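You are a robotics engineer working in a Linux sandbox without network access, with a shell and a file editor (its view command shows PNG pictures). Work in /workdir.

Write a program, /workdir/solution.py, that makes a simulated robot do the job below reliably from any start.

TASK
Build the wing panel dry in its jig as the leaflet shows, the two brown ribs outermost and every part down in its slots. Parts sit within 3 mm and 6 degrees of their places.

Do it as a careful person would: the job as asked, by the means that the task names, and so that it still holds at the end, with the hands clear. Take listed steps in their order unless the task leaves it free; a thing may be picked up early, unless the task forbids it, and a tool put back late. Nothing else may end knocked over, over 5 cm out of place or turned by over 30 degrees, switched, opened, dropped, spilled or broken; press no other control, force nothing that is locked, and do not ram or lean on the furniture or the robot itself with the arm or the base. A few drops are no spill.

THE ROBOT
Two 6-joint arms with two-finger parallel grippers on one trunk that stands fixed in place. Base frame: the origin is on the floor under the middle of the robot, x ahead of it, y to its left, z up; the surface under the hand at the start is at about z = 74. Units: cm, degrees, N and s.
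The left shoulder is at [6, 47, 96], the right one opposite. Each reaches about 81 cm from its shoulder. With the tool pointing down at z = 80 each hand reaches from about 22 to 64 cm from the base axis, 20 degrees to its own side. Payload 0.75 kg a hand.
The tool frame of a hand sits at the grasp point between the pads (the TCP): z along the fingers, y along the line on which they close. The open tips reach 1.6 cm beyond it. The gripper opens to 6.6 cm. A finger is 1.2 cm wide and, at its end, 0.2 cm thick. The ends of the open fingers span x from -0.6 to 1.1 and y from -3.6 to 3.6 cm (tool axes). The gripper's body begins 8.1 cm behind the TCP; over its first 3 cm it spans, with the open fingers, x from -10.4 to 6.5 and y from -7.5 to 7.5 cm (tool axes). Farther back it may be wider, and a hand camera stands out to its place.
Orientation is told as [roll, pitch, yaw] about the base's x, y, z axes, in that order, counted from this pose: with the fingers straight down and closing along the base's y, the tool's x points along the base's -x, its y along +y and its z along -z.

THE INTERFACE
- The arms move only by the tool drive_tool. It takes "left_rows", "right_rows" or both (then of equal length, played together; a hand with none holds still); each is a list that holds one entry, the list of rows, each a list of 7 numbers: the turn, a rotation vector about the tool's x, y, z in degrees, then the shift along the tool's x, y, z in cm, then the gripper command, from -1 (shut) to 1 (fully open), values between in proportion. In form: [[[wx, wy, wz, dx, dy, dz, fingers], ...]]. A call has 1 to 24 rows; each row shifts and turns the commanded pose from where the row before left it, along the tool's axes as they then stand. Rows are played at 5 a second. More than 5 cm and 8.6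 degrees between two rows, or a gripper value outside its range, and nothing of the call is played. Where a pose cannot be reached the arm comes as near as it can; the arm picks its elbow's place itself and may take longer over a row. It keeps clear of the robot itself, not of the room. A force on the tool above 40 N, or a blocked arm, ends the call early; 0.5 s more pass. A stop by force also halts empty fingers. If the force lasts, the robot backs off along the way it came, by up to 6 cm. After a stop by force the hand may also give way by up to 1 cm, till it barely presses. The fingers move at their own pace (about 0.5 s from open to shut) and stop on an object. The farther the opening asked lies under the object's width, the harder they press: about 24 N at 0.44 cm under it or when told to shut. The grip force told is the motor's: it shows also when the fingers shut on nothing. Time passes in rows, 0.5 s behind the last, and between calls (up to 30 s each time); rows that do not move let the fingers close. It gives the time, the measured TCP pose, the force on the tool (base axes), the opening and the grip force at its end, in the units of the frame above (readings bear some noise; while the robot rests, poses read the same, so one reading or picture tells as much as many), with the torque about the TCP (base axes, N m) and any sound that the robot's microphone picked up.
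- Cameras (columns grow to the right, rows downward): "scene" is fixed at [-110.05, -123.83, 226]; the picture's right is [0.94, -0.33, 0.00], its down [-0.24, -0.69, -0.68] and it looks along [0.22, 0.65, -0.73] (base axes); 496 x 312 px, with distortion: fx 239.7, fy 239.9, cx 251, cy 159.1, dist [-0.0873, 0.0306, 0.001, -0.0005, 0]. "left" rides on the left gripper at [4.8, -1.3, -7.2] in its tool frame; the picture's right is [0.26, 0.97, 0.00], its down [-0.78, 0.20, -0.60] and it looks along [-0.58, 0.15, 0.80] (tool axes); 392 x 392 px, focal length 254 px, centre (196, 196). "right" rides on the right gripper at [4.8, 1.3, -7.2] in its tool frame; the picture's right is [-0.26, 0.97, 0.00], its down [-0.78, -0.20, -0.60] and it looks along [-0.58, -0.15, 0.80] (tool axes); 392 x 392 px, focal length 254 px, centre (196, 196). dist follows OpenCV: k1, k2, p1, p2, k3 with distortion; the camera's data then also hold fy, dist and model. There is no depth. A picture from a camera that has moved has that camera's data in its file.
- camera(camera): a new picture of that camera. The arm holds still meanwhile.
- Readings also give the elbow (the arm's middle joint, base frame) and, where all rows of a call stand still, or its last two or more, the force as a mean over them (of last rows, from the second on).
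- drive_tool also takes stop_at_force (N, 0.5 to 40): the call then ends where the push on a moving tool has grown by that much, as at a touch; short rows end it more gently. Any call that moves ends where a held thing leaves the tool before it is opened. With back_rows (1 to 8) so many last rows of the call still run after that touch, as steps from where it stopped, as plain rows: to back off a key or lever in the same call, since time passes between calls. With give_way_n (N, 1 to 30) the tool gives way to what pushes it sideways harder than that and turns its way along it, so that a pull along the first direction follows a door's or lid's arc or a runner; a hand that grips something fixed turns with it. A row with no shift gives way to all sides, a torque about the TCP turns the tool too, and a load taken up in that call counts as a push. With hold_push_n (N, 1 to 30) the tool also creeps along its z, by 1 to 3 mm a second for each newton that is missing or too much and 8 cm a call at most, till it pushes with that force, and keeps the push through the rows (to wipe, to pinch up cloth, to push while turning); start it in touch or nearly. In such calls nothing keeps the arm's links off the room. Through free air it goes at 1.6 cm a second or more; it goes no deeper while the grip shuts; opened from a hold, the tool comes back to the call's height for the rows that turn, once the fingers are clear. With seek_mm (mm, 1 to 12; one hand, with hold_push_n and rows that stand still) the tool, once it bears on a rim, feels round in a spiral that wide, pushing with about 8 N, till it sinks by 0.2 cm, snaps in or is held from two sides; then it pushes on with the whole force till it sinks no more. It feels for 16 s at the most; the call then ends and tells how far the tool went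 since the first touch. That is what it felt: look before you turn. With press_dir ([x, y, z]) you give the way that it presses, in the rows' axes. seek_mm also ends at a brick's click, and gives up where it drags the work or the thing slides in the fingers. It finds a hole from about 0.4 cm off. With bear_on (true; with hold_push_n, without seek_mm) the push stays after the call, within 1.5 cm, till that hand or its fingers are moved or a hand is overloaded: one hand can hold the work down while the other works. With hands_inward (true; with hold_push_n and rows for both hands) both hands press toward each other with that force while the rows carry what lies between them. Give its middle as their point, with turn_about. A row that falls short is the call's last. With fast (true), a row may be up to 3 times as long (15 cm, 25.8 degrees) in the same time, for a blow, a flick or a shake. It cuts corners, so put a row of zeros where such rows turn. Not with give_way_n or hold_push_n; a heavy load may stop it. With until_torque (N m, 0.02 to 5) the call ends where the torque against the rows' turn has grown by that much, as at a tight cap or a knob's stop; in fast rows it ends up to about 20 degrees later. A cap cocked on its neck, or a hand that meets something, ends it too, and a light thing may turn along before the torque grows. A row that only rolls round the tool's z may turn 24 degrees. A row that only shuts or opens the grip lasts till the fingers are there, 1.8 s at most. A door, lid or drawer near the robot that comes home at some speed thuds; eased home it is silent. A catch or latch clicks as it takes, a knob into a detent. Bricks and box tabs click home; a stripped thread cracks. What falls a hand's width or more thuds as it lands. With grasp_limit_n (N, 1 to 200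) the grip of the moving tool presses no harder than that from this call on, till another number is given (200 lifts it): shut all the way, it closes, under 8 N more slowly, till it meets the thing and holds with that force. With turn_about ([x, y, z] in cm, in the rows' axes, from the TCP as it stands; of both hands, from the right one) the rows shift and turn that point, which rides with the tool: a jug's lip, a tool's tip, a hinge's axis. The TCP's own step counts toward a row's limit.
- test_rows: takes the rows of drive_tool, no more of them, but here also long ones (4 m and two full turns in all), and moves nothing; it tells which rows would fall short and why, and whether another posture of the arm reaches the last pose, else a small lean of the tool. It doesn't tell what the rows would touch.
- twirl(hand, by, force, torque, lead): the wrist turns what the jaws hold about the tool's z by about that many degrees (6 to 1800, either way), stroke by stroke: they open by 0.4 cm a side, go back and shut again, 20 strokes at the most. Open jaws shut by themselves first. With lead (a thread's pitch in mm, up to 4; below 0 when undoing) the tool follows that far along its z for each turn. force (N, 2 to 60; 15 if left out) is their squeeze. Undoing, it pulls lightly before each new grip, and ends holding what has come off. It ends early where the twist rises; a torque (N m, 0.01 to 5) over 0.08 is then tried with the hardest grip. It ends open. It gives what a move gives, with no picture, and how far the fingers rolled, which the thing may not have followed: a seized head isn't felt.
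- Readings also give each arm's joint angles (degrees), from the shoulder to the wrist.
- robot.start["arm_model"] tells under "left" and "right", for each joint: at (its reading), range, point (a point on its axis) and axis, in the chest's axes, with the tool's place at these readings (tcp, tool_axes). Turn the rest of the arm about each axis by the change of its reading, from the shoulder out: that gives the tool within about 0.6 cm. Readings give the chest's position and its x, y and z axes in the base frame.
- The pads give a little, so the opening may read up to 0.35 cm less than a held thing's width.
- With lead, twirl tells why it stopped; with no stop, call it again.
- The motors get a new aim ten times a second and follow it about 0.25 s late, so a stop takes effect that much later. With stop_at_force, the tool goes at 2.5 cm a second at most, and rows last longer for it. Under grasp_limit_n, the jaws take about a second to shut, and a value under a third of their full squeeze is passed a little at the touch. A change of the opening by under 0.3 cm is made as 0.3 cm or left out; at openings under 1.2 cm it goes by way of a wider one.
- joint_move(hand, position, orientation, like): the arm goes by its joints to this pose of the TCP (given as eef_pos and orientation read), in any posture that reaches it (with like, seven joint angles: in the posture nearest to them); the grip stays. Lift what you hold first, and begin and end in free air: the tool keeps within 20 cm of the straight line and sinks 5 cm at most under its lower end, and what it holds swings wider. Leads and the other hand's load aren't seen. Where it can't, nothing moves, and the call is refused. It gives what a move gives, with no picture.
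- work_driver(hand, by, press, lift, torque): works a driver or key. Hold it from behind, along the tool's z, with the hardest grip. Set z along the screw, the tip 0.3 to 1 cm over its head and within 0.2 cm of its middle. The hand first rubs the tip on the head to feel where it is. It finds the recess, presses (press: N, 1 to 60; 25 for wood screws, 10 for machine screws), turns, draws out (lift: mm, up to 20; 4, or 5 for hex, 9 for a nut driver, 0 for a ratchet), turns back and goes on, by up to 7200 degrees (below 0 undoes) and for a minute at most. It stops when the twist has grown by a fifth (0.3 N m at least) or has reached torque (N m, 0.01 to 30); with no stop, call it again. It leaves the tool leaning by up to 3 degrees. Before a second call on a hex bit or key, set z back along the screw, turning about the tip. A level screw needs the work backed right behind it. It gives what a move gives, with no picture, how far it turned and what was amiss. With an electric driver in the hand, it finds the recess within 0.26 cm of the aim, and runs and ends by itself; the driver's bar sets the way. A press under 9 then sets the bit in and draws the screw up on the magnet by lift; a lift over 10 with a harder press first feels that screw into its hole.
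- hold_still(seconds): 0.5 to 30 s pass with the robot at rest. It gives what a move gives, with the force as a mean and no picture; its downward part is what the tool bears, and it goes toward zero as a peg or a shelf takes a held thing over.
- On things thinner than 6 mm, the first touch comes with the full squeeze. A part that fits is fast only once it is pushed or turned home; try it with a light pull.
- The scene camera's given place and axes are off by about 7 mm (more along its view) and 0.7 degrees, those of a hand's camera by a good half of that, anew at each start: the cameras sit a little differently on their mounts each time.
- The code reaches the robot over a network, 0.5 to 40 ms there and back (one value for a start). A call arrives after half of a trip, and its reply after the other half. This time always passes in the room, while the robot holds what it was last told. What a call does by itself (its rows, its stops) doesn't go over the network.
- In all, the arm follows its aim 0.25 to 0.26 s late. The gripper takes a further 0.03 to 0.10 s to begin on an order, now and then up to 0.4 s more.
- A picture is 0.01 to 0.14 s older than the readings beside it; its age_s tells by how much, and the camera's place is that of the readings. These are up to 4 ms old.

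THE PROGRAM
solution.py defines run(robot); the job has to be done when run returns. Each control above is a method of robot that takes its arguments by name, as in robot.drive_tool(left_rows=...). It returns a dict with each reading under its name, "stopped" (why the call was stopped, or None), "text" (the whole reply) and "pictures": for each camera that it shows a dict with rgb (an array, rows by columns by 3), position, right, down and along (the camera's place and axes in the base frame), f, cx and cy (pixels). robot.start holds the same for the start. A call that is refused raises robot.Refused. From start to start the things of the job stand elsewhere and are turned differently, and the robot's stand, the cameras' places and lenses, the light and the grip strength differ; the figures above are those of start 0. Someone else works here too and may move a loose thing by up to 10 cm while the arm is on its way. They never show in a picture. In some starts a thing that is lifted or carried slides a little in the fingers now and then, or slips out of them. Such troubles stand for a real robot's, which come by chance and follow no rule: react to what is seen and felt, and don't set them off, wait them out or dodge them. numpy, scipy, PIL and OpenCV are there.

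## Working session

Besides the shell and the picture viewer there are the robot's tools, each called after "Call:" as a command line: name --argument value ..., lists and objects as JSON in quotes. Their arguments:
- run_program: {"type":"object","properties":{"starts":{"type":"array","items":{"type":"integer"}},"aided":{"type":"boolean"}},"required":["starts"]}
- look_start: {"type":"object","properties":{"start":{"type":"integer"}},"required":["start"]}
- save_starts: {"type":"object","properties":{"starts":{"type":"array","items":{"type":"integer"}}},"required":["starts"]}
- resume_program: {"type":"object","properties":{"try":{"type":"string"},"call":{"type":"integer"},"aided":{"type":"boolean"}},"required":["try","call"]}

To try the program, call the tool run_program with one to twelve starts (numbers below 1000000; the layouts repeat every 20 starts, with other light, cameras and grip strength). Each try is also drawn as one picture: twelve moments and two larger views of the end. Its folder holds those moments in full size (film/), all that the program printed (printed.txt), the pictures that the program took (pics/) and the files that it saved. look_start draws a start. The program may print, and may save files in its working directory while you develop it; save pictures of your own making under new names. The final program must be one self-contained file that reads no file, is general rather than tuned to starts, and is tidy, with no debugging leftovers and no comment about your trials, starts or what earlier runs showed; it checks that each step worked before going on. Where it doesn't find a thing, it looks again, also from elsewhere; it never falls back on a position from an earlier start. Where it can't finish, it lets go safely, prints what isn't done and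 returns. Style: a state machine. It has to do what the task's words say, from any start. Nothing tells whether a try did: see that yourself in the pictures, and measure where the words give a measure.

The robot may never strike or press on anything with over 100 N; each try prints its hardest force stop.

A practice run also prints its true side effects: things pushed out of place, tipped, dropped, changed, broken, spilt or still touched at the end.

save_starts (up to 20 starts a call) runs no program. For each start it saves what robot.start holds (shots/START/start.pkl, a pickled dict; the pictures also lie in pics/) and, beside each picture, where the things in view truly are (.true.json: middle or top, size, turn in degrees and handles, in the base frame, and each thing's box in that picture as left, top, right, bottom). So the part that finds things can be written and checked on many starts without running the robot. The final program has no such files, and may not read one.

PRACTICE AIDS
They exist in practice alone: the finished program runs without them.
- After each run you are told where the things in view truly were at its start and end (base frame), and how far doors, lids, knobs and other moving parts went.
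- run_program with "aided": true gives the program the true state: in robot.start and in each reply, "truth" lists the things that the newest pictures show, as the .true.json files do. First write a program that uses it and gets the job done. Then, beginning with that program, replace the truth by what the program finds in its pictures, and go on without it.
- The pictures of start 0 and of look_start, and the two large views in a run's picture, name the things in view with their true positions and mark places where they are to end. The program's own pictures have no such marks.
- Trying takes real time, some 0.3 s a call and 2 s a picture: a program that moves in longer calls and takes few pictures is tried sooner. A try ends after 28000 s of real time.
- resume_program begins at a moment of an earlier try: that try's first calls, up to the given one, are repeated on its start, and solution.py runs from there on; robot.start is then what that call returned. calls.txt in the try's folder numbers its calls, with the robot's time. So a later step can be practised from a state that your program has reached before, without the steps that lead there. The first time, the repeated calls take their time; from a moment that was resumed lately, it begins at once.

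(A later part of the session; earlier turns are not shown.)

```bash
cd /workdir && cat src/40_arms.py src/50_room.py
```

```text
# ---------------------------------------------------------------- arms

FULL_OPENING, TIP = 6.6, 1.6
ROWS_PER_CALL, ROW_LIMITS = 24, (4.8, 8.4)


class Interrupted(Exception):
    """A move did not run to its end."""


def frame_to_reading(tool):
    angles = Rotation.from_matrix((tool @ DOWN)[:3, :3]).as_euler("xyz", degrees=True)
    return tool[:3, 3].round(1).tolist(), angles.round(1).tolist()


def reading_to_frame(position, orientation):
    tool = shift(*position)
    tool[:3, :3] = Rotation.from_euler("xyz", orientation, degrees=True).as_matrix()
    return tool @ DOWN


def weight_torques(hand, joints):
    """What the arm's own weight asks of each joint, in units of its full stretch."""
    nearby = joints + 0.5 * np.r_[np.eye(6), -np.eye(6)]
    heights = apply(forward(hand, nearby), [[0, 0, -WRIST_TO_TCP], [-1, 0, -11]])[..., 2]
    energy = heights @ [1, 1.2] + 0.8 * UPPER_ARM * np.cos(np.radians(nearby[:, 1] + ELBOW_OFFSET))
    return np.degrees(energy[:6] - energy[6:]) / 100


class Arm:
    """Moves one arm by its joints, and leads each joint by what its load and friction take."""

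    SOFTNESS = np.array([0, 0.94, 0.92, 4.8, 2.0, 5.0])
    FRICTION = np.array([0.3, 0.12, 0.2, 0.15, 0.12, 0.3])
    LOAD_FRICTION = np.array([0, 0.48, 0.28, 0, 0, 0])
    STILL = np.array([0.03, 0.06, 0.06, 0.08, 0.08, 0.1])

    def __init__(self, robot, hand, calibration):
        self.robot, self.hand, self.calibration = robot, hand, calibration
        self.trim = np.zeros((2, 6))
        self.opening = FULL_OPENING
        self.read(robot.start)
        self.command, self.in_step = forward(hand, self.joints), False

    @property
    def tool(self):
        return self.calibration.tool(self.hand, self.joints)

    def solve(self, tools):
        return self.calibration.joints(self.hand, tools)

    def read(self, reply):
        self.joints = backward(self.hand, reading_to_frame(reply[self.hand + "_eef_pos"],
                                                           reply[self.hand + "_orientation"]))
        self.width = reply[self.hand + "_width"]

    def picture(self):
        rgb = self.robot.camera(camera=self.hand)["pictures"][self.hand]["rgb"]
        return Picture(rgb, self.hand, self.joints, self.width, self.calibration)

    def call(self, control, **arguments):
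        """Runs a move. Where it ends early, the robot's commanded pose is no longer known."""
        try:
            reply = control(**arguments)
        except self.robot.Refused as refusal:
            raise Interrupted(str(refusal)) from refusal
        self.read(reply)
        if reply["stopped"] or "out of reach" in reply["text"]:
            self.command, self.in_step = forward(self.hand, self.joints), False
            raise Interrupted(reply["stopped"] or "a pose was out of reach")

    def jump(self, joints):
        """Lets the robot find its own way through free air, which also fixes its commanded pose."""
        position, orientation = frame_to_reading(forward(self.hand, joints))
        self.call(self.robot.joint_move, hand=self.hand, position=position, orientation=orientation,
                  like=np.insert(joints, 2, 0).tolist())
        self.command, self.in_step = reading_to_frame(position, orientation), True

    def send(self, commands):
        """Plays joint commands, one a row unless that is too long. Rows are rounded as the robot
        takes them."""
        grip = float(np.clip(2 * self.opening / FULL_OPENING - 1, -1, 1))
        rows, reached = [], [self.command]
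        for tool in forward(self.hand, commands):
            lengths = norm(twist_between(reached[-1], tool).reshape(2, 3))
            for left in range(int(max(lengths / ROW_LIMITS)) + 1, 0, -1):
                step = (twist_between(reached[-1], tool) / left).round(2)
                reached.append(reached[-1] @ from_twist(step))
                rows.append([*np.roll(step, 3).tolist(), grip])
        for first in range(0, len(rows), ROWS_PER_CALL):
            played = rows[first:first + ROWS_PER_CALL]
            self.call(self.robot.drive_tool, **{self.hand + "_rows": [played]})
            self.command = reached[first + len(played)]

    def lead(self, joints):
        """How far each command must lie from its joint to turn it backward, and forward."""
        load = weight_torques(self.hand, joints)
        friction = self.FRICTION + self.LOAD_FRICTION * np.abs(load)
        return self.SOFTNESS * load + [-friction, friction] + self.trim

    def glide(self, goals, touching=False):
        """Goes through these joint angles, one a row. Free moves teach it the friction."""
        commands, at, way = [], self.joints, np.zeros(6)
        for goal in goals:
            moving = np.abs(goal - at) > self.STILL
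            way, at = np.where(moving, np.sign(goal - at), way), np.where(moving, goal, at)
            back, forth = self.lead(goal)
            commands.append(np.where(way, goal, at) + (back + forth + way * (forth - back)) / 2)
        self.send(commands)
        if touching:
            return
        if norm(self.miss(self.calibration.tool(self.hand, goals[-1]), [0, 0, 0])) > 3:
            self.send([self.slack()])
            raise Interrupted("the arm is blocked on its way")
        lesson = 0.25 * np.clip(goals[-1] - self.joints, -0.4, 0.4)
        self.trim = np.clip(0.97 * self.trim + lesson * [way < 0, way > 0], -0.6, 0.6)

    def follow(self, path, pace=2.6, touching=False):
        """Follows a dense joint path at up to pace cm a row, starting and ending gently."""
        frames = forward(self.hand, path)
        steps = twist_between(frames[:-1], frames[1:])
        effort = np.max([norm(steps[:, :3]), norm(steps[:, 3:]) / 2.3,
                         np.abs(np.diff(path, axis=0)).max(1) / 3], 0)
        length = np.r_[0, np.cumsum(effort + 1e-6)]
        rows = int(length[-1] / pace) + 2
        speed = np.minimum(np.minimum(np.arange(rows), np.arange(rows)[::-1]) * 0.35 + 0.3, 1)
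        marks = np.cumsum(speed) * length[-1] / speed.sum()
        if speed.sum() * pace < length[-1]:
            speed = np.insert(speed, rows // 2, [1, 1])
            marks = np.cumsum(speed) * length[-1] / speed.sum()
        self.glide(np.stack([np.interp(marks, length, angles) for angles in path.T], 1), touching)

    def line(self, *tools, pace=1.2, touching=False):
        """Moves the tool in straight lines through these frames."""
        frames = [self.tool[None]]
        for tool in tools:
            start = frames[-1][-1]
            frames.append(start @ from_twist(np.linspace(0, 1, 13)[1:, None] * twist_between(start, tool)))
        path = self.solve(np.concatenate(frames))
        if (joint_room(path) < -9).any():
            raise Interrupted("a straight move leaves the arm's reach")
        self.follow(path, pace, touching)

    def miss(self, tool, points):
        """How far points that ride with the tool lie from where they would be at that frame."""
        return apply(self.tool, points) - apply(tool, points)

    def settle(self, tool, points, tolerance, tries=5):
        """Corrects the tool until the points lie within the tolerance of their places, seen from
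        above. The shoulder, which sticks the most, stays as it is if the height allows."""
        for _ in range(tries):
            if norm(self.miss(tool, points) * [1, 1, 0.25]).max() <= tolerance:
                break
            goals = self.solve(shift(z=np.linspace(-0.15, 0.25, 17)) @ tool)
            self.glide([goals[np.abs(goals[:, 1] - self.joints[1]).argmin()]])

    def slack(self):
        """The command at which no joint pushes either way."""
        return self.joints + self.lead(self.joints).mean(0)

    def grip(self, opening):
        slack = self.slack()
        self.send([slack])
        self.opening = opening
        self.send([slack] * 2)


# ---------------------------------------------------------------- free room

class Relief:
    """The height of everything on the table, for keeping clear of it."""

    CELL, CORNER, CELLS = 0.2, np.array([0.0, -100.0]), (500, 950)
    ROBOT_FRONT, ROBOT_TOP = 19.0, 96.0
    LEAFLET_FOOT, LEAFLET_SIDE, LEAFLET_SLOPE, LEAFLET_HEIGHT = 11.0, 30.0, 1.9, 26.4

    def __init__(self, items, jig, clutter):
        self.exact = np.full(self.CELLS, TABLE_Z, np.float32)
        tops = []
        for shape, pose in items:
            vertices = apply(pose, shape.vertices)
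            tops += [vertices[shape.faces[k]] for k in np.flatnonzero(shape.normals @ pose[2, :3] > 0.1)]
        for corners in sorted(tops, key=lambda corners: corners[:, 2].max()):
            cells = (corners[:, 1::-1] - self.CORNER[::-1]) / self.CELL
            cv2.fillPoly(self.exact, [np.round(cells * 16).astype(np.int32)],
                         float(corners[:, 2].max()), 8, 4)
        self.over_table = np.maximum(self.grown(1.6), TABLE_Z + clutter)
        x, y = self.centres()
        local = inverse(jig @ shift(self.LEAFLET_FOOT))
        behind, across = (local[k, 0] * x + local[k, 1] * y + local[k, 3] for k in (0, 1))
        board = np.minimum(behind * self.LEAFLET_SLOPE, self.LEAFLET_HEIGHT) * (np.abs(across) < self.LEAFLET_SIDE)
        self.exact = np.maximum(self.exact, TABLE_Z + board).astype(np.float32)
        self.exact[(x < self.ROBOT_FRONT) & (np.abs(y) < 58)] = self.ROBOT_TOP
        self.near, self.wide = self.grown(0.2), self.grown(0.8)
        self.roomy = np.maximum(self.grown(1.6), self.over_table)

    @classmethod
    def centres(cls):
        return (cls.CORNER[0] + cls.CELL * np.arange(cls.CELLS[0])[:, None],
                cls.CORNER[1] + cls.CELL * np.arange(cls.CELLS[1]))

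    def grown(self, radius):
        size = 2 * round(radius / self.CELL) + 1
        return cv2.dilate(self.exact, cv2.getStructuringElement(cv2.MORPH_ELLIPSE, (size, size)))

    def under(self, heights, points):
        cells = np.round((points[..., :2] - self.CORNER) / self.CELL).astype(int)
        return heights[np.clip(cells[..., 0], 0, self.CELLS[0] - 1),
                       np.clip(cells[..., 1], 0, self.CELLS[1] - 1)]

    def gap(self, heights, frames, points):
        points = apply(frames, points)
        return (points[..., 2] - self.under(heights, points)).min(-1)

    def grasp_gaps(self, tools, openings):
        """The room under a hand at work: as it is, and were its fingers a little off."""
        fingers = both_fingers(FINGER_POINTS, openings)
        body = self.gap(self.wide, tools, BODY_POINTS) - 0.5
        return np.minimum(body, [self.gap(heights, tools, fingers) for heights in (self.exact, self.near)])

    def travel_gap(self, tools, points):
        return self.gap(self.roomy, tools, points)

    def is_free(self, tools, points):
        """Whether a way keeps clear of everything. It may start and end close to something, but
        being close to the leaflet or the trunk does not let it come closer to the table."""
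        share = np.linspace(0, 1, len(tools))
        for heights in (self.over_table, self.roomy):
            gaps = self.gap(heights, tools, points)
            first, last = (gap - 0.1 + (8 - 3 * min(gap, 0)) * share for gap in gaps[[0, -1]])
            if (gaps < np.minimum(np.minimum(first, last[::-1]), 1.5)).any():
                return False
        return True


def hand_points(opening):
    return np.r_[both_fingers(FINGER_POINTS[::4], opening), BODY_POINTS]


def arm_points(arm, joints):
    """Points on the hand and along the forearm."""
    tool = arm.calibration.tool(arm.hand, joints)
    elbow = apply(shoulder(arm.hand) @ turn("z", -SIDE[arm.hand] * joints[0])
                  @ turn("y", joints[1] + ELBOW_OFFSET), [0, 0, UPPER_ARM])
    return np.r_[apply(tool, hand_points(arm.opening)),
                 np.linspace(apply(tool, [0, 0, -WRIST_TO_TCP]), elbow, 10)]


def distance_to(obstacle, tools, points, far=20):
    """The least distance from points that ride with each tool frame to the obstacle's points;
    infinite if that is far."""
    return cKDTree(obstacle).query(apply(tools, points), distance_upper_bound=far)[0].min(-1)


def detours(arm, start, goal, share):
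    """Tool frames along ever wider ways between two sets of joint angles. The wrist rises and
    draws in on the way; with a dwell it does so before it sets out."""
    usual = [(0, 0, 0), (3, 0, 0), (3, 4, 0), (7, 2, 0), (7, 9, 0), (5, 0, 0.1), (13, 5, 0), (13, 14, 0)]
    for lift, pull, dwell in [*usual, *RANDOM.uniform((2, -7, 0), (24, 22, 0.3), (60, 3))]:
        progress = np.clip((share - dwell) / (1 - 2 * dwell), 0, 1)
        direct = arm.calibration.tool(arm.hand, start + progress[:, None] * (goal - start))
        wrists = apply(direct, [0, 0, -WRIST_TO_TCP])
        inward = (shoulder(arm.hand)[:3, 3] - wrists) * [1, 1, 0]
        wrists += np.sin(np.pi * share)[:, None] ** 0.6 * (pull * inward / norm(inward)[:, None]
                                                           + [0, 0, lift])
        swing = heading(direct[-1]) - heading(direct[0])
        rest = twist_between(direct[0], turn("z", -swing) @ direct[-1]) * [0, 0, 0, 1, 1, 1]
        level = [turn("z", progress * angle) @ direct[0] @ from_twist(progress[:, None] * rest)
                 for angle in (swing - 360 * np.sign(swing), swing)]
        for tools in (*level, direct):
            tools[:, :3, 3] = wrists
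            yield tools @ shift(z=WRIST_TO_TCP)


def route(arm, start, goal, relief, points, obstacle):
    """A dense joint path that keeps the points, which ride with the tool, clear of everything."""
    share, ends = np.linspace(0, 1, 61), arm.calibration.tool(arm.hand, np.array([start, goal]))
    room = min(0, joint_room(start), joint_room(goal)) - 2
    apart = min(5, distance_to(obstacle, ends, points).min() - 0.5)
    for tools in detours(arm, start, goal, share):
        path = arm.solve(tools)
        if (joint_room(path).min() > room and np.abs(np.diff(path, axis=0)).max() < 15
                and relief.is_free(tools, points) and distance_to(obstacle, tools, points).min() > apart):
            return path
    return None


def viewpoints(arm, points, distances, relief, obstacle, count=4000):
    """Random joint angles that aim the hand's camera at the points, and how well each shows
    each point: not at all, or the better the nearer and steeper."""
    uniform = RANDOM.uniform
    mount = arm.calibration.mount(arm.hand)
    tools = (turn("z", uniform(-180, 180, count)) @ turn("y", 55 * uniform(0, 1, count) ** 0.6)
             @ turn("z", uniform(-180, 180, count)) @ DOWN)
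    ray = np.c_[uniform(-0.2, 0.2, count), uniform(-0.5, 0.1, count), np.ones(count)]
    aim = apply(mount, ray * (uniform(*distances, count) / norm(ray))[:, None])
    share = uniform(0, 1, (count, 1)) ** 0.5
    targets = share * RANDOM.choice(points, count) + (1 - share) * points.mean(0)
    tools[:, :3, 3] = targets - np.einsum("nij,nj->ni", tools[:, :3, :3], aim)
    joints = arm.solve(tools)
    usable = (joint_room(joints) > 4) & (np.abs(joints[:, 3]) < 80)
    usable[usable] = relief.travel_gap(tools[usable], hand_points(FULL_OPENING)) > 1.5
    usable[usable] = distance_to(obstacle, tools[usable], hand_points(FULL_OPENING)) > 7
    cameras = tools[usable] @ mount
    seen = apply(inverse(cameras), points)
    pixels = np.round(project(seen)).astype(int)
    x, y = np.moveaxis(np.clip(pixels, 0, SIZE - 1), -1, 0)
    shown = (np.abs(pixels - MIDDLE) < MIDDLE - 10).all(-1) & ~finger_mask(mount, FULL_OPENING, 8)[y, x]
    rays = (cameras[:, None, :3, 3] - points) / norm(seen)[..., None]
    sight = points[:, None] + rays[:, :, None] * np.arange(2.5, 20, 3)[:, None]
    shown &= cKDTree(obstacle).query(sight, distance_upper_bound=2)[0].min(-1) > 1.9
    steepness = (cameras[:, 2, 3:] - points[:, 2]) / norm(seen)
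    return joints[usable], (shown * np.minimum(1, steepness / 0.75) ** 2
                            * np.minimum(1, np.mean(distances) / norm(seen)) ** 2)
```

```bash
cd /workdir && cat src/60_bench.py
```

```text
# ---------------------------------------------------------------- the bench

KIT = {"spar holder": 1, "rib holder": 1, "strip holder": 1, "trailing edge": 1, "leading edge": 1,
       "main spar": 1, "rear spar": 1, "carbon tube": 1, "stringer": 1, "foam rib": 5,
       "end rib": 2, "servo mount": 2}
SLOTS = {"spar holder": [(("main spar", "rear spar"), shift(2, 0, 0.58)),
                         (("rear spar", "main spar"), shift(-2, 0, 0.58))],
         "rib holder": [(("foam rib", "end rib"), shift(0, 3.5 * k, 0.58)) for k in range(-3, 4)],
         "strip holder": [(("carbon tube",), shift(8.2, 0, 1.4)), (("stringer",), shift(4.2, 0, 1.4)),
                          (("leading edge",), shift(-0.55, 0, 1.4)),
                          (("trailing edge",), shift(-6.8, 0, 1.4))]}
FREE_ENDED = ("carbon tube", "stringer")
REVERSIBLE = ("main spar", "rear spar", *FREE_ENDED)
STRIPS = (*REVERSIBLE, "leading edge", "trailing edge")
HALF_TURN = turn("z", 180)
UPRIGHT = [np.eye(4)]
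SURE, LIKELY = 0.3, 0.24


class Thing:
    def __init__(self, kind, pose):
        self.kind, self.shape, self.pose = kind, SHAPES[kind], pose
        self.length = norm(self.shape.high - self.shape.low)
        self.seat, self.examined = None, False
        self.presses = self.rests = self.doubts = 0

    @property
    def middle(self):
        return apply(self.pose, self.shape.centre)


def filled(holder):
    """A holder as one shape with the parts that it is made for."""
    shape = Shape().include(SHAPES[holder], np.eye(4))
    for kinds, slot in SLOTS[holder]:
        if kinds[0] != "trailing edge":
            shape.include(SHAPES[kinds[0]], slot)
    return shape.finish()


def showing(backdrops, shape, pose, count=3):
    """The backdrops that show the most of a shape."""
    points = apply(pose, shape.outline(2.0))

    def worth(backdrop):
        seen = apply(inverse(backdrop.camera), points)
        x, y = np.round(project(seen)).astype(int).T
        inside = (x >= 0) & (x < SIZE) & (y >= 0) & (y < SIZE)
        return (~backdrop.hidden[y[inside], x[inside]] / norm(seen[inside])).sum()

    return [b for b in sorted(backdrops, key=worth, reverse=True)[:count] if worth(b) > 0]


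def strength(result):
    return (result.score - 0.2) * result.count ** 0.5


def is_match(result, score=LIKELY):
    return result.score > score and result.count > 30


def best_fit(shape, guesses, doubt, backdrops, radius):
    results = [fit(shape, guess, doubt, showing(backdrops, shape, guess), radius) for guess in guesses]
    return max(results, key=strength, default=Fit(None, 0, 0, None))


def tumbled(kind, tilted):
    """The ways in which a part may lie after a fall: rolled about its length, and maybe tilted."""
    shape = SHAPES[kind]
    size = shape.high - shape.low
    along, across = "xy" if size[0] > size[1] else "yx"
    last_roll = {"carbon tube": 0, "stringer": 90, "main spar": 180, "rear spar": 180}.get(kind, 330)
    turns = [turn(across, np.degrees(rise / size.max())) @ turn(along, roll) @ shift(*-shape.centre)
             for rise in ((0, -2.8, 2.8) if tilted else (0,)) for roll in range(0, last_roll + 1, 30)]
    return [shift(z=-apply(turned, shape.vertices)[:, 2].min()) @ turned for turned in turns]


def about_middle(shape, frames):
    return shift(*shape.centre) @ frames @ shift(*-shape.centre)


def most_upright(kind, pose):
    """Of the poses in which a part looks the same, the one that is nearest to upright."""
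    rolls = {"carbon tube": np.arange(360), "stringer": [0, 180]}.get(kind, [0])
    poses = pose @ about_middle(SHAPES[kind], turn("y", rolls))
    return poses[poses[:, 2, 2].argmax()]


class Bench:
    """What is known of the things on the table."""

    def __init__(self, calibration):
        self.calibration, self.things, self.fallen = calibration, [], set()
        self.bare, self.clutter = np.zeros(Relief.CELLS, np.float32), 3.5

    def area(self):
        """The part of the table, around the jig, where the kit may be."""
        x, y = self.calibration.jig()[:2, 3]
        return np.array([(x - 26, y - 54), (x + 18, y + 51)])

    def origin(self):
        """The jig's frame, on which the table and the leaflet depend; a rough one till it is found."""
        return self.calibration.jig() if self.calibration.sightings else shift(50, -8, TABLE_Z)

    def items(self, *left_out):
        items = [(SHAPES["jig"], self.calibration.jig())] if self.calibration.sightings else []
        return items + [(thing.shape, thing.pose) for thing in self.things if thing not in left_out]

    def relief(self, *left_out):
        return Relief(self.items(*left_out), self.origin(), self.clutter)

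    def backdrops(self, pictures, *left_out):
        items = [(SHAPES["table"], self.origin()), *self.items(*left_out)]
        return [Drawing(picture, items + picture.intruders) for picture in pictures]

    def behind_jig(self, picture):
        """The backdrop for a camera that may be off so far that the jig seems sunk in the table."""
        table = (SHAPES["table"], self.origin() @ shift(z=-6))
        return [Drawing(picture, [table, *self.items()[1:], *picture.intruders])]

    def on_jig(self, points):
        local = apply(inverse(self.calibration.jig()), points)
        return (np.abs(local[..., :2]) < SHAPES["jig"].high[:2]).all(-1)

    def missing(self, kind):
        return KIT[kind] - sum(thing.kind == kind for thing in self.things)

    def free_slots(self, part):
        """The poses, either way round, that a part would have in its empty places in the holders."""
        poses = [holder.pose @ slot for holder in self.things
                 for kinds, slot in SLOTS.get(holder.kind, ()) if part.kind == kinds[0]]
        poses = [pose for pose in poses if all(norm(thing.middle - apply(pose, part.shape.centre)) > 2.5
                                               for thing in self.things
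                                               if thing is not part and thing.kind not in SLOTS)]
        return np.reshape([(pose, pose @ HALF_TURN) for pose in poses], (-1, 4, 4))

    def find_jig(self, picture):
        """Searches one picture for the jig, with a camera that is still off by some degrees."""
        shape, backdrops, doubt = SHAPES["jig"], self.behind_jig(picture), spread(1.5, 1.5, 1.5, 3, 3, 3)
        guesses = search(shape, UPRIGHT, self.backdrops([picture]), [0], ((38, -40), (68, 30)), 16, 36)
        best = best_fit(shape, [g for g in guesses if abs(heading(g)) < 45][:6], doubt, backdrops, 30)
        if best.count:
            best = best_fit(shape, best.pose @ shift(y=np.arange(-10, 11, 5)), doubt, backdrops, 20)
        if best.score < SURE or best.count < 200:
            return False
        self.calibration.guess_jig(best.pose)
        self.calibration.learn(picture.hand, picture.joints, inverse(picture.camera) @ best.pose,
                               best.covariance)
        return True

    def learn_from(self, picture):
        """Improves the calibration by the jig in a picture; tells whether that showed it."""
        calibration, backdrops = self.calibration, self.behind_jig(picture)
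        doubt = calibration.doubt(picture.hand, picture.joints)
        radius = 40 if calibration.count(picture.hand) < 3 else 16
        best = Fit(None, 0, 0, None)
        for widening in (1, 2, 4)[:3 if radius == 40 else 1]:
            best = max(best, fit(SHAPES["jig"], calibration.jig(), doubt * widening + spread(*[0.2] * 6),
                                 backdrops, radius), key=strength)
            if best.score > 0.5:
                break
        if best.score < SURE or best.count < 150:
            return False
        best = fit(SHAPES["jig"], best.pose, spread(2, 2, 2, 5, 5, 5), backdrops)
        calibration.learn(picture.hand, picture.joints, inverse(picture.camera) @ best.pose,
                          best.covariance)
        return True

    def register(self, picture):
        """Corrects the camera's place for this one picture, if that shows enough of the jig."""
        doubt = 4 * self.calibration.doubt(picture.hand, picture.joints)
        result = fit(SHAPES["jig"], self.origin(), doubt, self.behind_jig(picture))
        if result.score > SURE and result.count > 150:
            picture.correction = inverse(picture.camera) @ self.origin() @ inverse(result.pose) @ picture.camera
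        return picture

    def contents(self, holder):
        """The parts that stand in a holder."""
        return [thing for thing in self.things for _, slot in SLOTS.get(holder.kind, ())
                if thing is not holder and norm((thing.pose - holder.pose @ slot)[:3, 3]) < 0.6]

    def review(self, pictures, area):
        """Checks the loose things against new pictures, and searches the area for missing ones."""
        for thing in sorted([thing for thing in self.things if thing.seat is None],
                            key=lambda thing: thing.kind in SLOTS):
            result = best_fit(thing.shape, [thing.pose], spread(0.2, 0.2, 0.1, 0.5, 0.5, 0.5),
                              self.backdrops(pictures, thing), 0)
            if result.count > 60 and result.score + 0.05 * len(self.contents(thing)) < LIKELY:
                self.things.remove(thing)
        for kind in KIT:
            find = self.find_holder if kind in SLOTS else self.find_part
            while self.missing(kind) and find(kind, pictures, area):
                pass
        self.map_bare_table(pictures)

    def add(self, kind, result):
        """Takes a match as a new thing, if it is a sure one and no other thing is in its place."""
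        thing = Thing(kind, result.pose)
        if not is_match(result, SURE) or any(norm(other.middle - thing.middle) < 1.0 for other in self.things
                                             if (other.kind in SLOTS) == (kind in SLOTS)):
            return None
        thing.examined = kind not in STRIPS and kind not in self.fallen
        self.things.append(thing)
        return thing

    def find_holder(self, kind, pictures, area):
        backdrops, doubt = self.backdrops(pictures), spread(0.4, 0.6, 0.05, 0.1, 0.1, 2)
        for shape in (filled(kind), SHAPES[kind]):
            guesses = search(shape, UPRIGHT, backdrops, [0], area, 6)
            result = best_fit(shape, guesses, doubt, backdrops, 12)
            if result.score < 0.7 * SURE:
                continue
            pitch = 5 if kind == "spar holder" else 3.5
            result = best_fit(shape, result.pose @ shift(y=[-pitch, 0, pitch]), doubt, backdrops, 8)
            holder = Thing(kind, result.pose)
            self.things.append(holder)
            parts = self.find_in_slots(holder, pictures)
            self.things.remove(holder)
            result = best_fit(holder.shape, [holder.pose], doubt / 9, self.backdrops(pictures), 0)
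            if self.add(kind, result._replace(score=result.score + 0.05 * len(parts))):
                return True
        return False

    def find_in_slots(self, holder, pictures):
        """Finds out which part, if any, stands in each place where a holder is meant to have one."""
        slots = [(kinds, Thing(kinds[0], holder.pose @ slot)) for kinds, slot in SLOTS[holder.kind]]
        slots = [(kinds, stand_in) for kinds, stand_in in slots
                 if all(norm(thing.middle - stand_in.middle) > 1 for thing in self.things
                        if thing is not holder)]
        self.things += [stand_in for _, stand_in in slots]
        doubt, parts = spread(0.1, 0.1, 0.05, 0.3, 0.3, 0.3), []
        for kinds, stand_in in slots:
            self.things.remove(stand_in)
            backdrops = showing(self.backdrops(pictures), stand_in.shape, stand_in.pose)
            guesses = [stand_in.pose, stand_in.pose @ HALF_TURN]
            results = {kind: best_fit(SHAPES[kind], guesses, doubt, backdrops, 0) for kind in kinds}
            kind = max(kinds, key=lambda kind: strength(results[kind]))
            if results[kind].count and sum(part.kind == kind for part in parts) < KIT[kind]:
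                parts += filter(None, [self.add(kind, results[kind])])
        return parts

    def match_standing(self, kind, backdrops, area, hints):
        shape = SHAPES[kind]
        doubt = spread(0.4, 0.8, 0.4, 2, 8, 60 / norm(shape.high - shape.low))
        guesses = search(shape, UPRIGHT, backdrops, [0, 0.6, 1.4], area, 6, 6.0)
        result = best_fit(shape, [*hints, *guesses], doubt, backdrops, 12)
        if not result.count:
            return result
        unrolled = result.pose @ turn("y", np.degrees(np.arcsin(result.pose[2, 0])))
        results = [best_fit(shape, [guess], doubt, backdrops, 12)
                   for guess in (unrolled, unrolled @ HALF_TURN)]
        return max([result, *results],
                   key=lambda result: strength(result) * result.pose[2, 2] ** 4 if result.count else 0)

    def match_fallen(self, kind, backdrops, area):
        """In a small area the part may also lie on top of other things."""
        shape, small = SHAPES[kind], np.ptp(area, axis=0).max() < 45
        size = shape.high - shape.low
        doubt = carried(spread(0.5, 0.5, 0.5, *np.where(size == size.max(), 12, 80 / size.max())),
                        adjoint(shift(*shape.centre)))
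        heights = np.arange(0, 5.0 if small else 1.5, 0.7)
        results = [best_fit(shape, [guess], doubt, backdrops, 14)
                   for guess in search(shape, tumbled(kind, small), backdrops, heights, area, 24, 6.0)]
        flips = about_middle(shape, from_twist(180 * np.eye(6)[[3, 4, 5]]))
        guesses = [guess for result in sorted(results, key=strength)[-3:] if result.count
                   for guess in (result.pose, *result.pose @ flips)]
        return best_fit(shape, guesses, doubt / 2, backdrops, 10)

    def match(self, kind, backdrops, area, hints=()):
        """The best match of a part within an area, whichever way round it is."""
        result = self.match_standing(kind, backdrops, area, hints)
        if kind in self.fallen:
            fallen = self.match_fallen(kind, backdrops, area)
            if strength(fallen) > 1.1 * strength(result):
                result = fallen
        if not is_match(result):
            return result
        if kind in STRIPS:
            result = find_ends(SHAPES[kind], result, backdrops)
        return result._replace(pose=most_upright(kind, result.pose))

    def find_part(self, kind, pictures, area):
        result = self.match(kind, self.backdrops(pictures), area)
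        return result.count and self.add(kind, result)

    def map_bare_table(self, pictures):
        """Marks where the pictures show nothing but the table top."""
        x, y = Relief.centres()
        points = np.stack(np.broadcast_arrays(x, y, TABLE_Z), -1)
        votes = np.zeros(Relief.CELLS, np.float32)
        for backdrop in self.backdrops(pictures):
            pixels, free = in_sight(backdrop, points)
            vote = np.float32(0.5 - true_tones(backdrop)[1]) * ~backdrop.hidden * (backdrop.face == 1)
            votes += free * sample(vote, pixels)
        self.bare = np.where(votes == 0, self.bare, votes)
```

```bash
cd /workdir && cat src/70_plan.py
```

```text
# ---------------------------------------------------------------- planning

def seats(x, ys, z=0.0):
    return [shift(x, y, RAIL_Z + z) for y in ys]


# The leaflet's steps: which part goes where in the jig, and its way in, as
# points (toward the tail, above the seat) at which the hand is brought to rest.
Step = namedtuple("Step", "kind seats way_in")
STEPS = [Step("main spar", seats(MAIN_X, [0]), [(0, 1.8), (0, 0.9)]),
         Step("rear spar", seats(REAR_X, [0]), [(0, 1.8), (0, 0.9)]),
         Step("end rib", seats(-0.97, STATIONS[[0, -1]]), [(0, 3.15), (0, 1.7), (0, 0.7)]),
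         Step("foam rib", seats(-0.97, STATIONS[1:-1]), [(0, 3.15), (0, 1.7), (0, 0.7)]),
         Step("servo mount", seats(-0.25, [-7.5, 7.5]), [(0.15, 3.3), (0.12, 2.45), (-0.15, 2.2), (-0.12, 1.3)]),
         Step("carbon tube", seats(-6.09, [0], 1.66), [(0, 1.35)]),
         Step("stringer", seats(1.47, [0], 1.57), [(0, 1.1)]),
         Step("leading edge", seats(-8.6, [0]), [(-0.15, 2.6), (-0.08, 1.45), (0, 0.7)]),
         Step("trailing edge", seats(7.63, [0]), [(0.12, 1.55), (0.03, 0.95)])]
LAYER = {"main spar": 0, "rear spar": 0, "end rib": 1, "foam rib": 1, "servo mount": 1}
BAYS = STATIONS[:-1] + 2.5
FINGERTIP = shift(0.36, 0, TIP)
PUT_PLAY, TIGHT_PLAY, PICK_PLAY, HANDOVER_PLAY = 0.2, 0.4, 1.1, 1.9
GRAZING, RESTING = 0.1, 0.35
HOVER, STANDOFF = 4.0, 8.0

# A grasp's frame is that of the tool in the part's axes.
Grasps = namedtuple("Grasps", "frames widths costs")
Grip = namedtuple("Grip", "arm frame width")


def pinches(across, width, spots, cost=0.0):
    """Grasps that close along the y of the frame across, with the fingertips at (x, z) spots."""
    along, height, lean, flip = np.array([(*spot, lean, flip) for spot in spots
                                          for lean in (0, -12, 12, -24, 24, -33, 33, -42, 42)
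                                          for flip in (0, 180)]).T
    frames = (across @ shift(along, 0, height + 0.4 * np.abs(np.sin(np.radians(lean))))
              @ turn("y", lean) @ turn("z", flip) @ DOWN @ inverse(FINGERTIP))
    return Grasps(frames, np.full(len(lean), width), cost + (lean / 40) ** 2 + (along / 9) ** 2)


def strip_pinches(width, height, base=np.eye(4), cost=0.0):
    return pinches(base @ turn("z", 90), width,
                   [(y + aside, height) for y in BAYS for aside in (0, -1.2, 1.2)], cost)


def rolled_pinches(kind, *rolls):
    """Grasps across a strip that lies rolled about its length."""
    for roll in rolls:
        corners = apply(turn("y", roll), SHAPES[kind].vertices)
        low, high = corners.min(0), corners.max(0)
        yield strip_pinches(high[0] - low[0], 0.05,
                            turn("y", -roll) @ shift((low[0] + high[0]) / 2, 0, low[2]), 1.0)


def grasps_of(kind, families):
    """Joins families of grasps; those cost more that bring the part right before the lens."""
    frames, widths, costs = map(np.concatenate, zip(*families))
    lenses = apply(frames, (CAMERA_MOUNT["left"] + CAMERA_MOUNT["right"])[:3, 3] / 2)
    distances = cKDTree(SHAPES[kind].outline(0.5)).query(lenses)[0]
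    return Grasps(frames, widths, costs + np.maximum(5 - distances, 0))


RIB_PINCHES = [pinches(np.eye(4), 0.6, [(1.35, 1.0), (-1.9, 1.0)]),
               pinches(np.eye(4), 0.6, [(1.35, 1.6), (-1.9, 1.7)], 0.5),
               *(pinches(shift(z=1.47) @ turn("x", side), 2.94, [(-3.95, -0.25), (-1.3, -0.25)], 1.0)
                 for side in (90, -90))]
GRASPS = {kind: grasps_of(kind, families) for kind, families in {
    "main spar": [strip_pinches(0.5, 1.3), *rolled_pinches("main spar", 90, -90, 180)],
    "rear spar": [strip_pinches(0.5, 0.55), strip_pinches(0.5, 1.1, cost=6.0),
                  *rolled_pinches("rear spar", 90, -90, 180)],
    "end rib": RIB_PINCHES,
    "foam rib": RIB_PINCHES,
    "servo mount": [pinches(np.eye(4), 1.2, [(-1.0, 1.1)]),
                    pinches(np.eye(4), 1.2, [(-1.0, 1.6), (-0.5, 1.6)], 0.5),
                    pinches(shift(-1.0) @ turn("z", 90), 2.34, [(0, 1.3)], 0.5),
                    *(pinches(shift(z=0.125) @ turn("x", side), 0.25, [(2.3, 0.8)], 1.0)
                      for side in (90, -90)),
                    pinches(turn("x", 180), 4.2, [(-1.0, -0.8), (1.0, -0.8)], 1.0)],
    "carbon tube": [strip_pinches(1.0, 0.15)],
    "stringer": [strip_pinches(0.6, 0.05), *rolled_pinches("stringer", 90, -90)],
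    "leading edge": [strip_pinches(1.8, 0.45), *rolled_pinches("leading edge", 90, -142)],
    "trailing edge": [strip_pinches(3.8, 0.0), *rolled_pinches("trailing edge", 165),
                      *(strip_pinches(3.8, -0.1, shift(1.9) @ turn("y", -roll) @ shift(-1.85), roll / 8)
                        for roll in (8, 15))],
}.items()}
# Points on each part at which the fingertips may press it down. Where the
# fourth number is not zero they stand beside it and push that way along x first.
RIB_CRESTS = [(-3.8, 0, 2.97, 0), (-1.2, 0, 2.94, 0), (1.0, 0, 2.66, 0), (3.9, 0, 2.03, 0)]
PRESS_POINTS = {"end rib": RIB_CRESTS, "foam rib": RIB_CRESTS, "servo mount": [(-1.0, 0, 2.9, 0)],
                **{kind: [(x, y, z, way) for y in (*BAYS, -10, 10) for x, z, way in points] for kind, points in {
                    "main spar": [(0, 2.9, 0)], "rear spar": [(0, 1.8, 0)], "carbon tube": [(0, 1.0, 0)],
                    "stringer": [(0, 0.8, 0)], "leading edge": [(0.5, 2.09, 0)],
                    "trailing edge": [(-1.2, 1.1, 0), (1.2, 0.45, 0), (2.1, -0.2, -1), (-1.9, 0.9, 1)]}.items()}}


def effort(arm, tools, openings, relief, overlap=GRAZING):
    """How hard it is to work with the hand at these frames; infinite where it cannot, or where
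    it would stay higher than that by more than the overlap."""
    cost = np.full(tools.shape[:-2], np.inf)
    joints = arm.solve(tools)
    usable = joint_room(joints) > 0
    joints, tools = joints[usable], tools[usable]
    openings = np.broadcast_to(openings, cost.shape)[usable]
    above = arm.solve(shift(z=HOVER) @ tools)
    room = np.minimum(joint_room(joints), joint_room(above))
    gap, margin = np.concatenate([relief.grasp_gaps(tools[k:k + 2000], openings[k:k + 2000])
                                  for k in range(0, len(tools) + 1, 2000)], 1)
    cost[usable] = np.where((room > 0) & (gap > -overlap) & (np.abs(above - joints).max(1) < 35),
                            2 * np.exp(-np.abs(room) / 6) + (joints[:, 3] / 90) ** 2
                            + np.clip(0.3 - margin, 0, 1) * 2, np.inf)
    return cost


def pressing(thing, place, arms, relief):
    """How best to set the shut fingertips on a part that lies a little off its place, if that
    can help: the arm, its tool frame, and the way that the fingertips then have to go."""
    points, sideways = np.split(np.array(PRESS_POINTS[thing.kind]), [3], 1)
    spots, homes, pushes = apply(thing.pose, points), apply(place, points), sideways * place[:3, 0]
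    need = (spots - homes)[:, 2] + 4 * (((homes - spots) * pushes).sum(1) - 0.15 * norm(pushes))
    spots -= 0.8 * pushes
    k, yaw, tilt = (values.ravel() for values in np.meshgrid(
        np.arange(len(spots)), np.arange(0, 360, 15), np.arange(-40, 41, 8)))
    tools = shift(*spots[k].T) @ turn("z", yaw) @ turn("x", tilt) @ DOWN @ inverse(FINGERTIP)
    lengthwise = tools[:, :3, 0] @ thing.pose[:3, np.argmax(thing.shape.high - thing.shape.low)]
    costs = (np.array([effort(arm, tools, 0.0, relief) for arm in arms]) + (tilt / 30) ** 2
             + np.where(sideways[k, 0], 1 - lengthwise ** 2, lengthwise ** 2)
             + (norm(spots - thing.middle)[k] / 9) ** 2 - 8 * need[k])
    hand, best = np.unravel_index(costs.argmin(), costs.shape)
    if not np.isfinite(costs[hand, best]) or need[k[best]] < 0.12:
        return None
    return arms[hand], tools[best], (homes - spots)[k[best]]


def resting_places(thing, relief, bare):
    """Poses between the two arms in which a part would stand on a flat, free surface."""
    x, y, yaw = np.meshgrid(np.arange(26, 50, 1.0), np.arange(-30, 31, 2.0), np.arange(0, 360, 15))
    poses = shift(x.ravel(), y.ravel()) @ turn("z", yaw.ravel())
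    low, high = thing.shape.low[:2] - 0.5, thing.shape.high[:2] + 0.5
    x, y = np.meshgrid(*(np.linspace(a, b, int(b - a) + 2) for a, b in zip(low, high)))
    footprint = apply(poses, np.c_[x.ravel(), y.ravel(), np.zeros(x.size)])
    heights = relief.under(relief.wide, footprint).max(1)
    under = relief.under(relief.exact, footprint)
    firm = np.where(heights > TABLE_Z + 0.01, (under > heights[:, None] - 0.01).all(1),
                    (relief.under(bare, footprint) > 0).all(1))
    poses[:, 2, 3] = heights
    poses = poses[firm & (heights < TABLE_Z + PLATE_Z + 0.01)]
    return poses[RANDOM.permutation(len(poses))[:500]]


def seatings(kind):
    """The poses, in the axes of its seat, in which a part may be let go, and what each costs.
    A trailing edge may have its thin side raised, which lets the hand reach farther."""
    if kind != "trailing edge":
        return [(np.eye(4), 0.0)] + [(HALF_TURN, 0.0)] * (kind in REVERSIBLE)
    corner = SHAPES[kind].low[0]
    return [(shift(corner + roll / 47, 0, height) @ turn("y", -roll) @ shift(-corner), roll / 3 + 4 * height)
            for roll in (0, 7, 14, 21, 28) for height in (0, 0.45)]


def hand_gaps(grip, grasps):
    """For each grasp, how much room is to spare between the hand that comes to take a part
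    and the hand that holds it and then draws back."""
    backing = grip.frame @ shift(z=np.arange(0, -4.1, -0.4))
    fingers = apply(backing, both_fingers(FINGER_POINTS, grip.width + 0.5)).reshape(-1, 3)
    body = apply(backing[::5], BODY_POINTS).reshape(-1, 3)
    tools = grasps.frames @ shift(z=[[0], [-1.5], [-3]])
    coming = both_fingers(FINGER_POINTS[::2], grasps.widths + HANDOVER_PLAY)
    return np.min([distance_to(fingers, tools, coming, 2) - 0.7, distance_to(body, tools, coming, 3) - 2,
                   distance_to(np.r_[fingers[::5], body], tools, BODY_POINTS, 3) - 2], (0, 1))


def meeting_pose(thing, grips, relief, count=20000):
    """A pose of a part in the air between the arms at which both can have these grips on it."""
    poses = shift(*RANDOM.uniform((28, -14, 82), (48, 14, 98), (count, 3)).T)
    poses[:, :3, :3] = Rotation.from_quat(RANDOM.standard_normal((count, 4))).as_matrix()
    poses = poses @ shift(*-thing.shape.centre)
    cost, apart = 0.15 * (apply(poses, thing.shape.centre)[:, 2] - TABLE_Z), 0
    for arm, frame, _ in grips:
        joints = arm.solve(poses @ frame @ shift(z=[[0], [-STANDOFF]]))
        room = joint_room(joints).min(0)
        cost += np.where(room > 6, 3 * np.exp(-np.abs(room) / 12) + (joints[0, :, 3] / 70) ** 2, np.inf)
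        apart += SIDE[arm.hand] * apply(poses @ frame, [0, 0, -WRIST_TO_TCP])[:, 1]
    cost[apart < 16] = np.inf
    points = np.concatenate([thing.shape.outline(1.5),
                             *(apply(grip.frame, hand_points(FULL_OPENING)) for grip in grips)])
    for k in np.argsort(cost)[:300]:
        if np.isfinite(cost[k]) and relief.travel_gap(poses[k], points) > 2:
            return poses[k]
    return None


class Plan:
    """The cheapest way of a part to one of the free seats, if need be by way of a resting place
    or of the other hand."""

    REGRASP, HANDOVER, EASY, DEAD_END = 5.0, 14.0, 7.0, 1000.0

    def __init__(self, thing, free_seats, arms, bench, variety):
        self.thing, self.arms, self.bench, self.relief = thing, arms, bench, bench.relief(thing)
        self.grasps = GRASPS[thing.kind]
        self.costs = self.grasps.costs + RANDOM.uniform(0, variety, len(self.grasps.costs))
        self.seats, self.targets, self.ahead = [], np.zeros((0, 4, 4)), np.zeros(0)
        for seat in free_seats:
            for pose, cost in seatings(thing.kind):
                self.offer([bench.calibration.jig() @ seat @ pose], [cost], seat)
        self.holding = (self.efforts(self.targets, PUT_PLAY) + self.ahead[:, None]).min(1)
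        sunk = max(0, TABLE_Z - apply(thing.pose, thing.shape.vertices)[:, 2].min())
        for overlap, self.play in product((GRAZING, RESTING), (PICK_PLAY, TIGHT_PLAY)):
            picking = self.efforts(shift(z=[sunk]) @ thing.pose, self.play, overlap)[:, 0]
            if np.isfinite(picking).any():
                break
        self.offer(shift(z=[sunk + 0.6]) @ thing.pose, [2 * self.DEAD_END], None)
        if (picking + self.holding).min() > self.EASY:
            self.offer_resting_places()
        total = picking + self.holding
        at_best = picking + self.HANDOVER + self.holding[::-1].min(1, keepdims=True)
        for hand, k in zip(*np.unravel_index(np.argsort(at_best, None)[:30], at_best.shape)):
            if at_best[hand, k] + 1 < total.min():
                total[hand, k] = min(total[hand, k], picking[hand, k] + self.takings(self.grip_of(hand, k)).min())
        self.cost, self.grip = total.min(), self.grip_of(*np.unravel_index(total.argmin(), total.shape))

    def grip_of(self, hand, k):
        return Grip(self.arms[hand], self.grasps.frames[k], self.grasps.widths[k])

    def efforts(self, poses, play, overlap=GRAZING):
        """The cost of each arm, pose and grasp, for poses that are about equally upright."""
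        cost = np.full((len(self.arms), len(poses), len(self.costs)), np.inf)
        downward = (self.grasps.frames[:, :3, 2] @ poses[:, 2, :3].T < -0.45).any(1)
        cost[..., downward] = [effort(arm, poses[:, None] @ self.grasps.frames[downward],
                                      self.grasps.widths[downward] + play, self.relief, overlap)
                               for arm in self.arms]
        return cost + self.costs / 2

    def offer(self, targets, ahead, seat):
        self.targets, self.ahead = np.r_[self.targets, targets], np.r_[self.ahead, ahead]
        self.seats += [seat] * len(targets)

    def offer_resting_places(self):
        places = np.concatenate([resting_places(self.thing, self.relief, self.bench.bare),
                                 self.bench.free_slots(self.thing)])
        resting = self.efforts(places, PICK_PLAY)
        for _ in range(2):
            ahead = (resting + self.holding[:, None]).min((0, 2), initial=np.inf) + self.REGRASP
            self.holding = np.minimum(self.holding, (resting + ahead[:, None]).min(1, initial=np.inf))
        self.offer(places, np.minimum(ahead, self.DEAD_END), None)

    def takings(self, grip):
        """What it costs to go on with each grasp of the other hand, from this grip."""
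        costs = self.HANDOVER + self.holding[1 - self.arms.index(grip.arm)]
        useful = np.isfinite(costs)
        gaps = hand_gaps(grip, Grasps(*(column[useful] for column in self.grasps)))
        costs[useful] += np.where(gaps > 0, 4 * np.maximum(1 - gaps, 0), np.inf)
        return costs

    def destination(self, grip, seating):
        """Where best to put the part, held like this: its pose, and its seat if it is one.
        There is no pose if it had better go into the other hand."""
        for afresh in (False, True):
            if afresh:
                self.offer_resting_places()
            total = self.ahead + effort(grip.arm, self.targets @ grip.frame, grip.width + PUT_PLAY,
                                        self.relief, RESTING)
            total[[seat is not None and not seating for seat in self.seats]] = np.inf
            k = total.argmin()
            if total[k] < self.DEAD_END:
                break
        if seating and total[k] > self.HANDOVER and total[k] > self.takings(grip).min():
            return None, None
        if not np.isfinite(total[k]):
            raise Interrupted("there is no place to put the part")
        return self.targets[k], self.seats[k]

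    def meeting(self, grip):
        """A pose in the air at which the other hand can take the part over, and its grip.
        Asked again, it prefers another grasp."""
        hand, costs = 1 - self.arms.index(grip.arm), self.takings(grip) + self.costs / 2
        for k in np.argsort(costs)[:min(12, np.isfinite(costs).sum())]:
            pose = meeting_pose(self.thing, (grip, self.grip_of(hand, k)), self.relief)
            if pose is not None:
                self.costs[k] += 6
                return pose, self.grip_of(hand, k)
        raise Interrupted("the hands cannot meet on the part")
```

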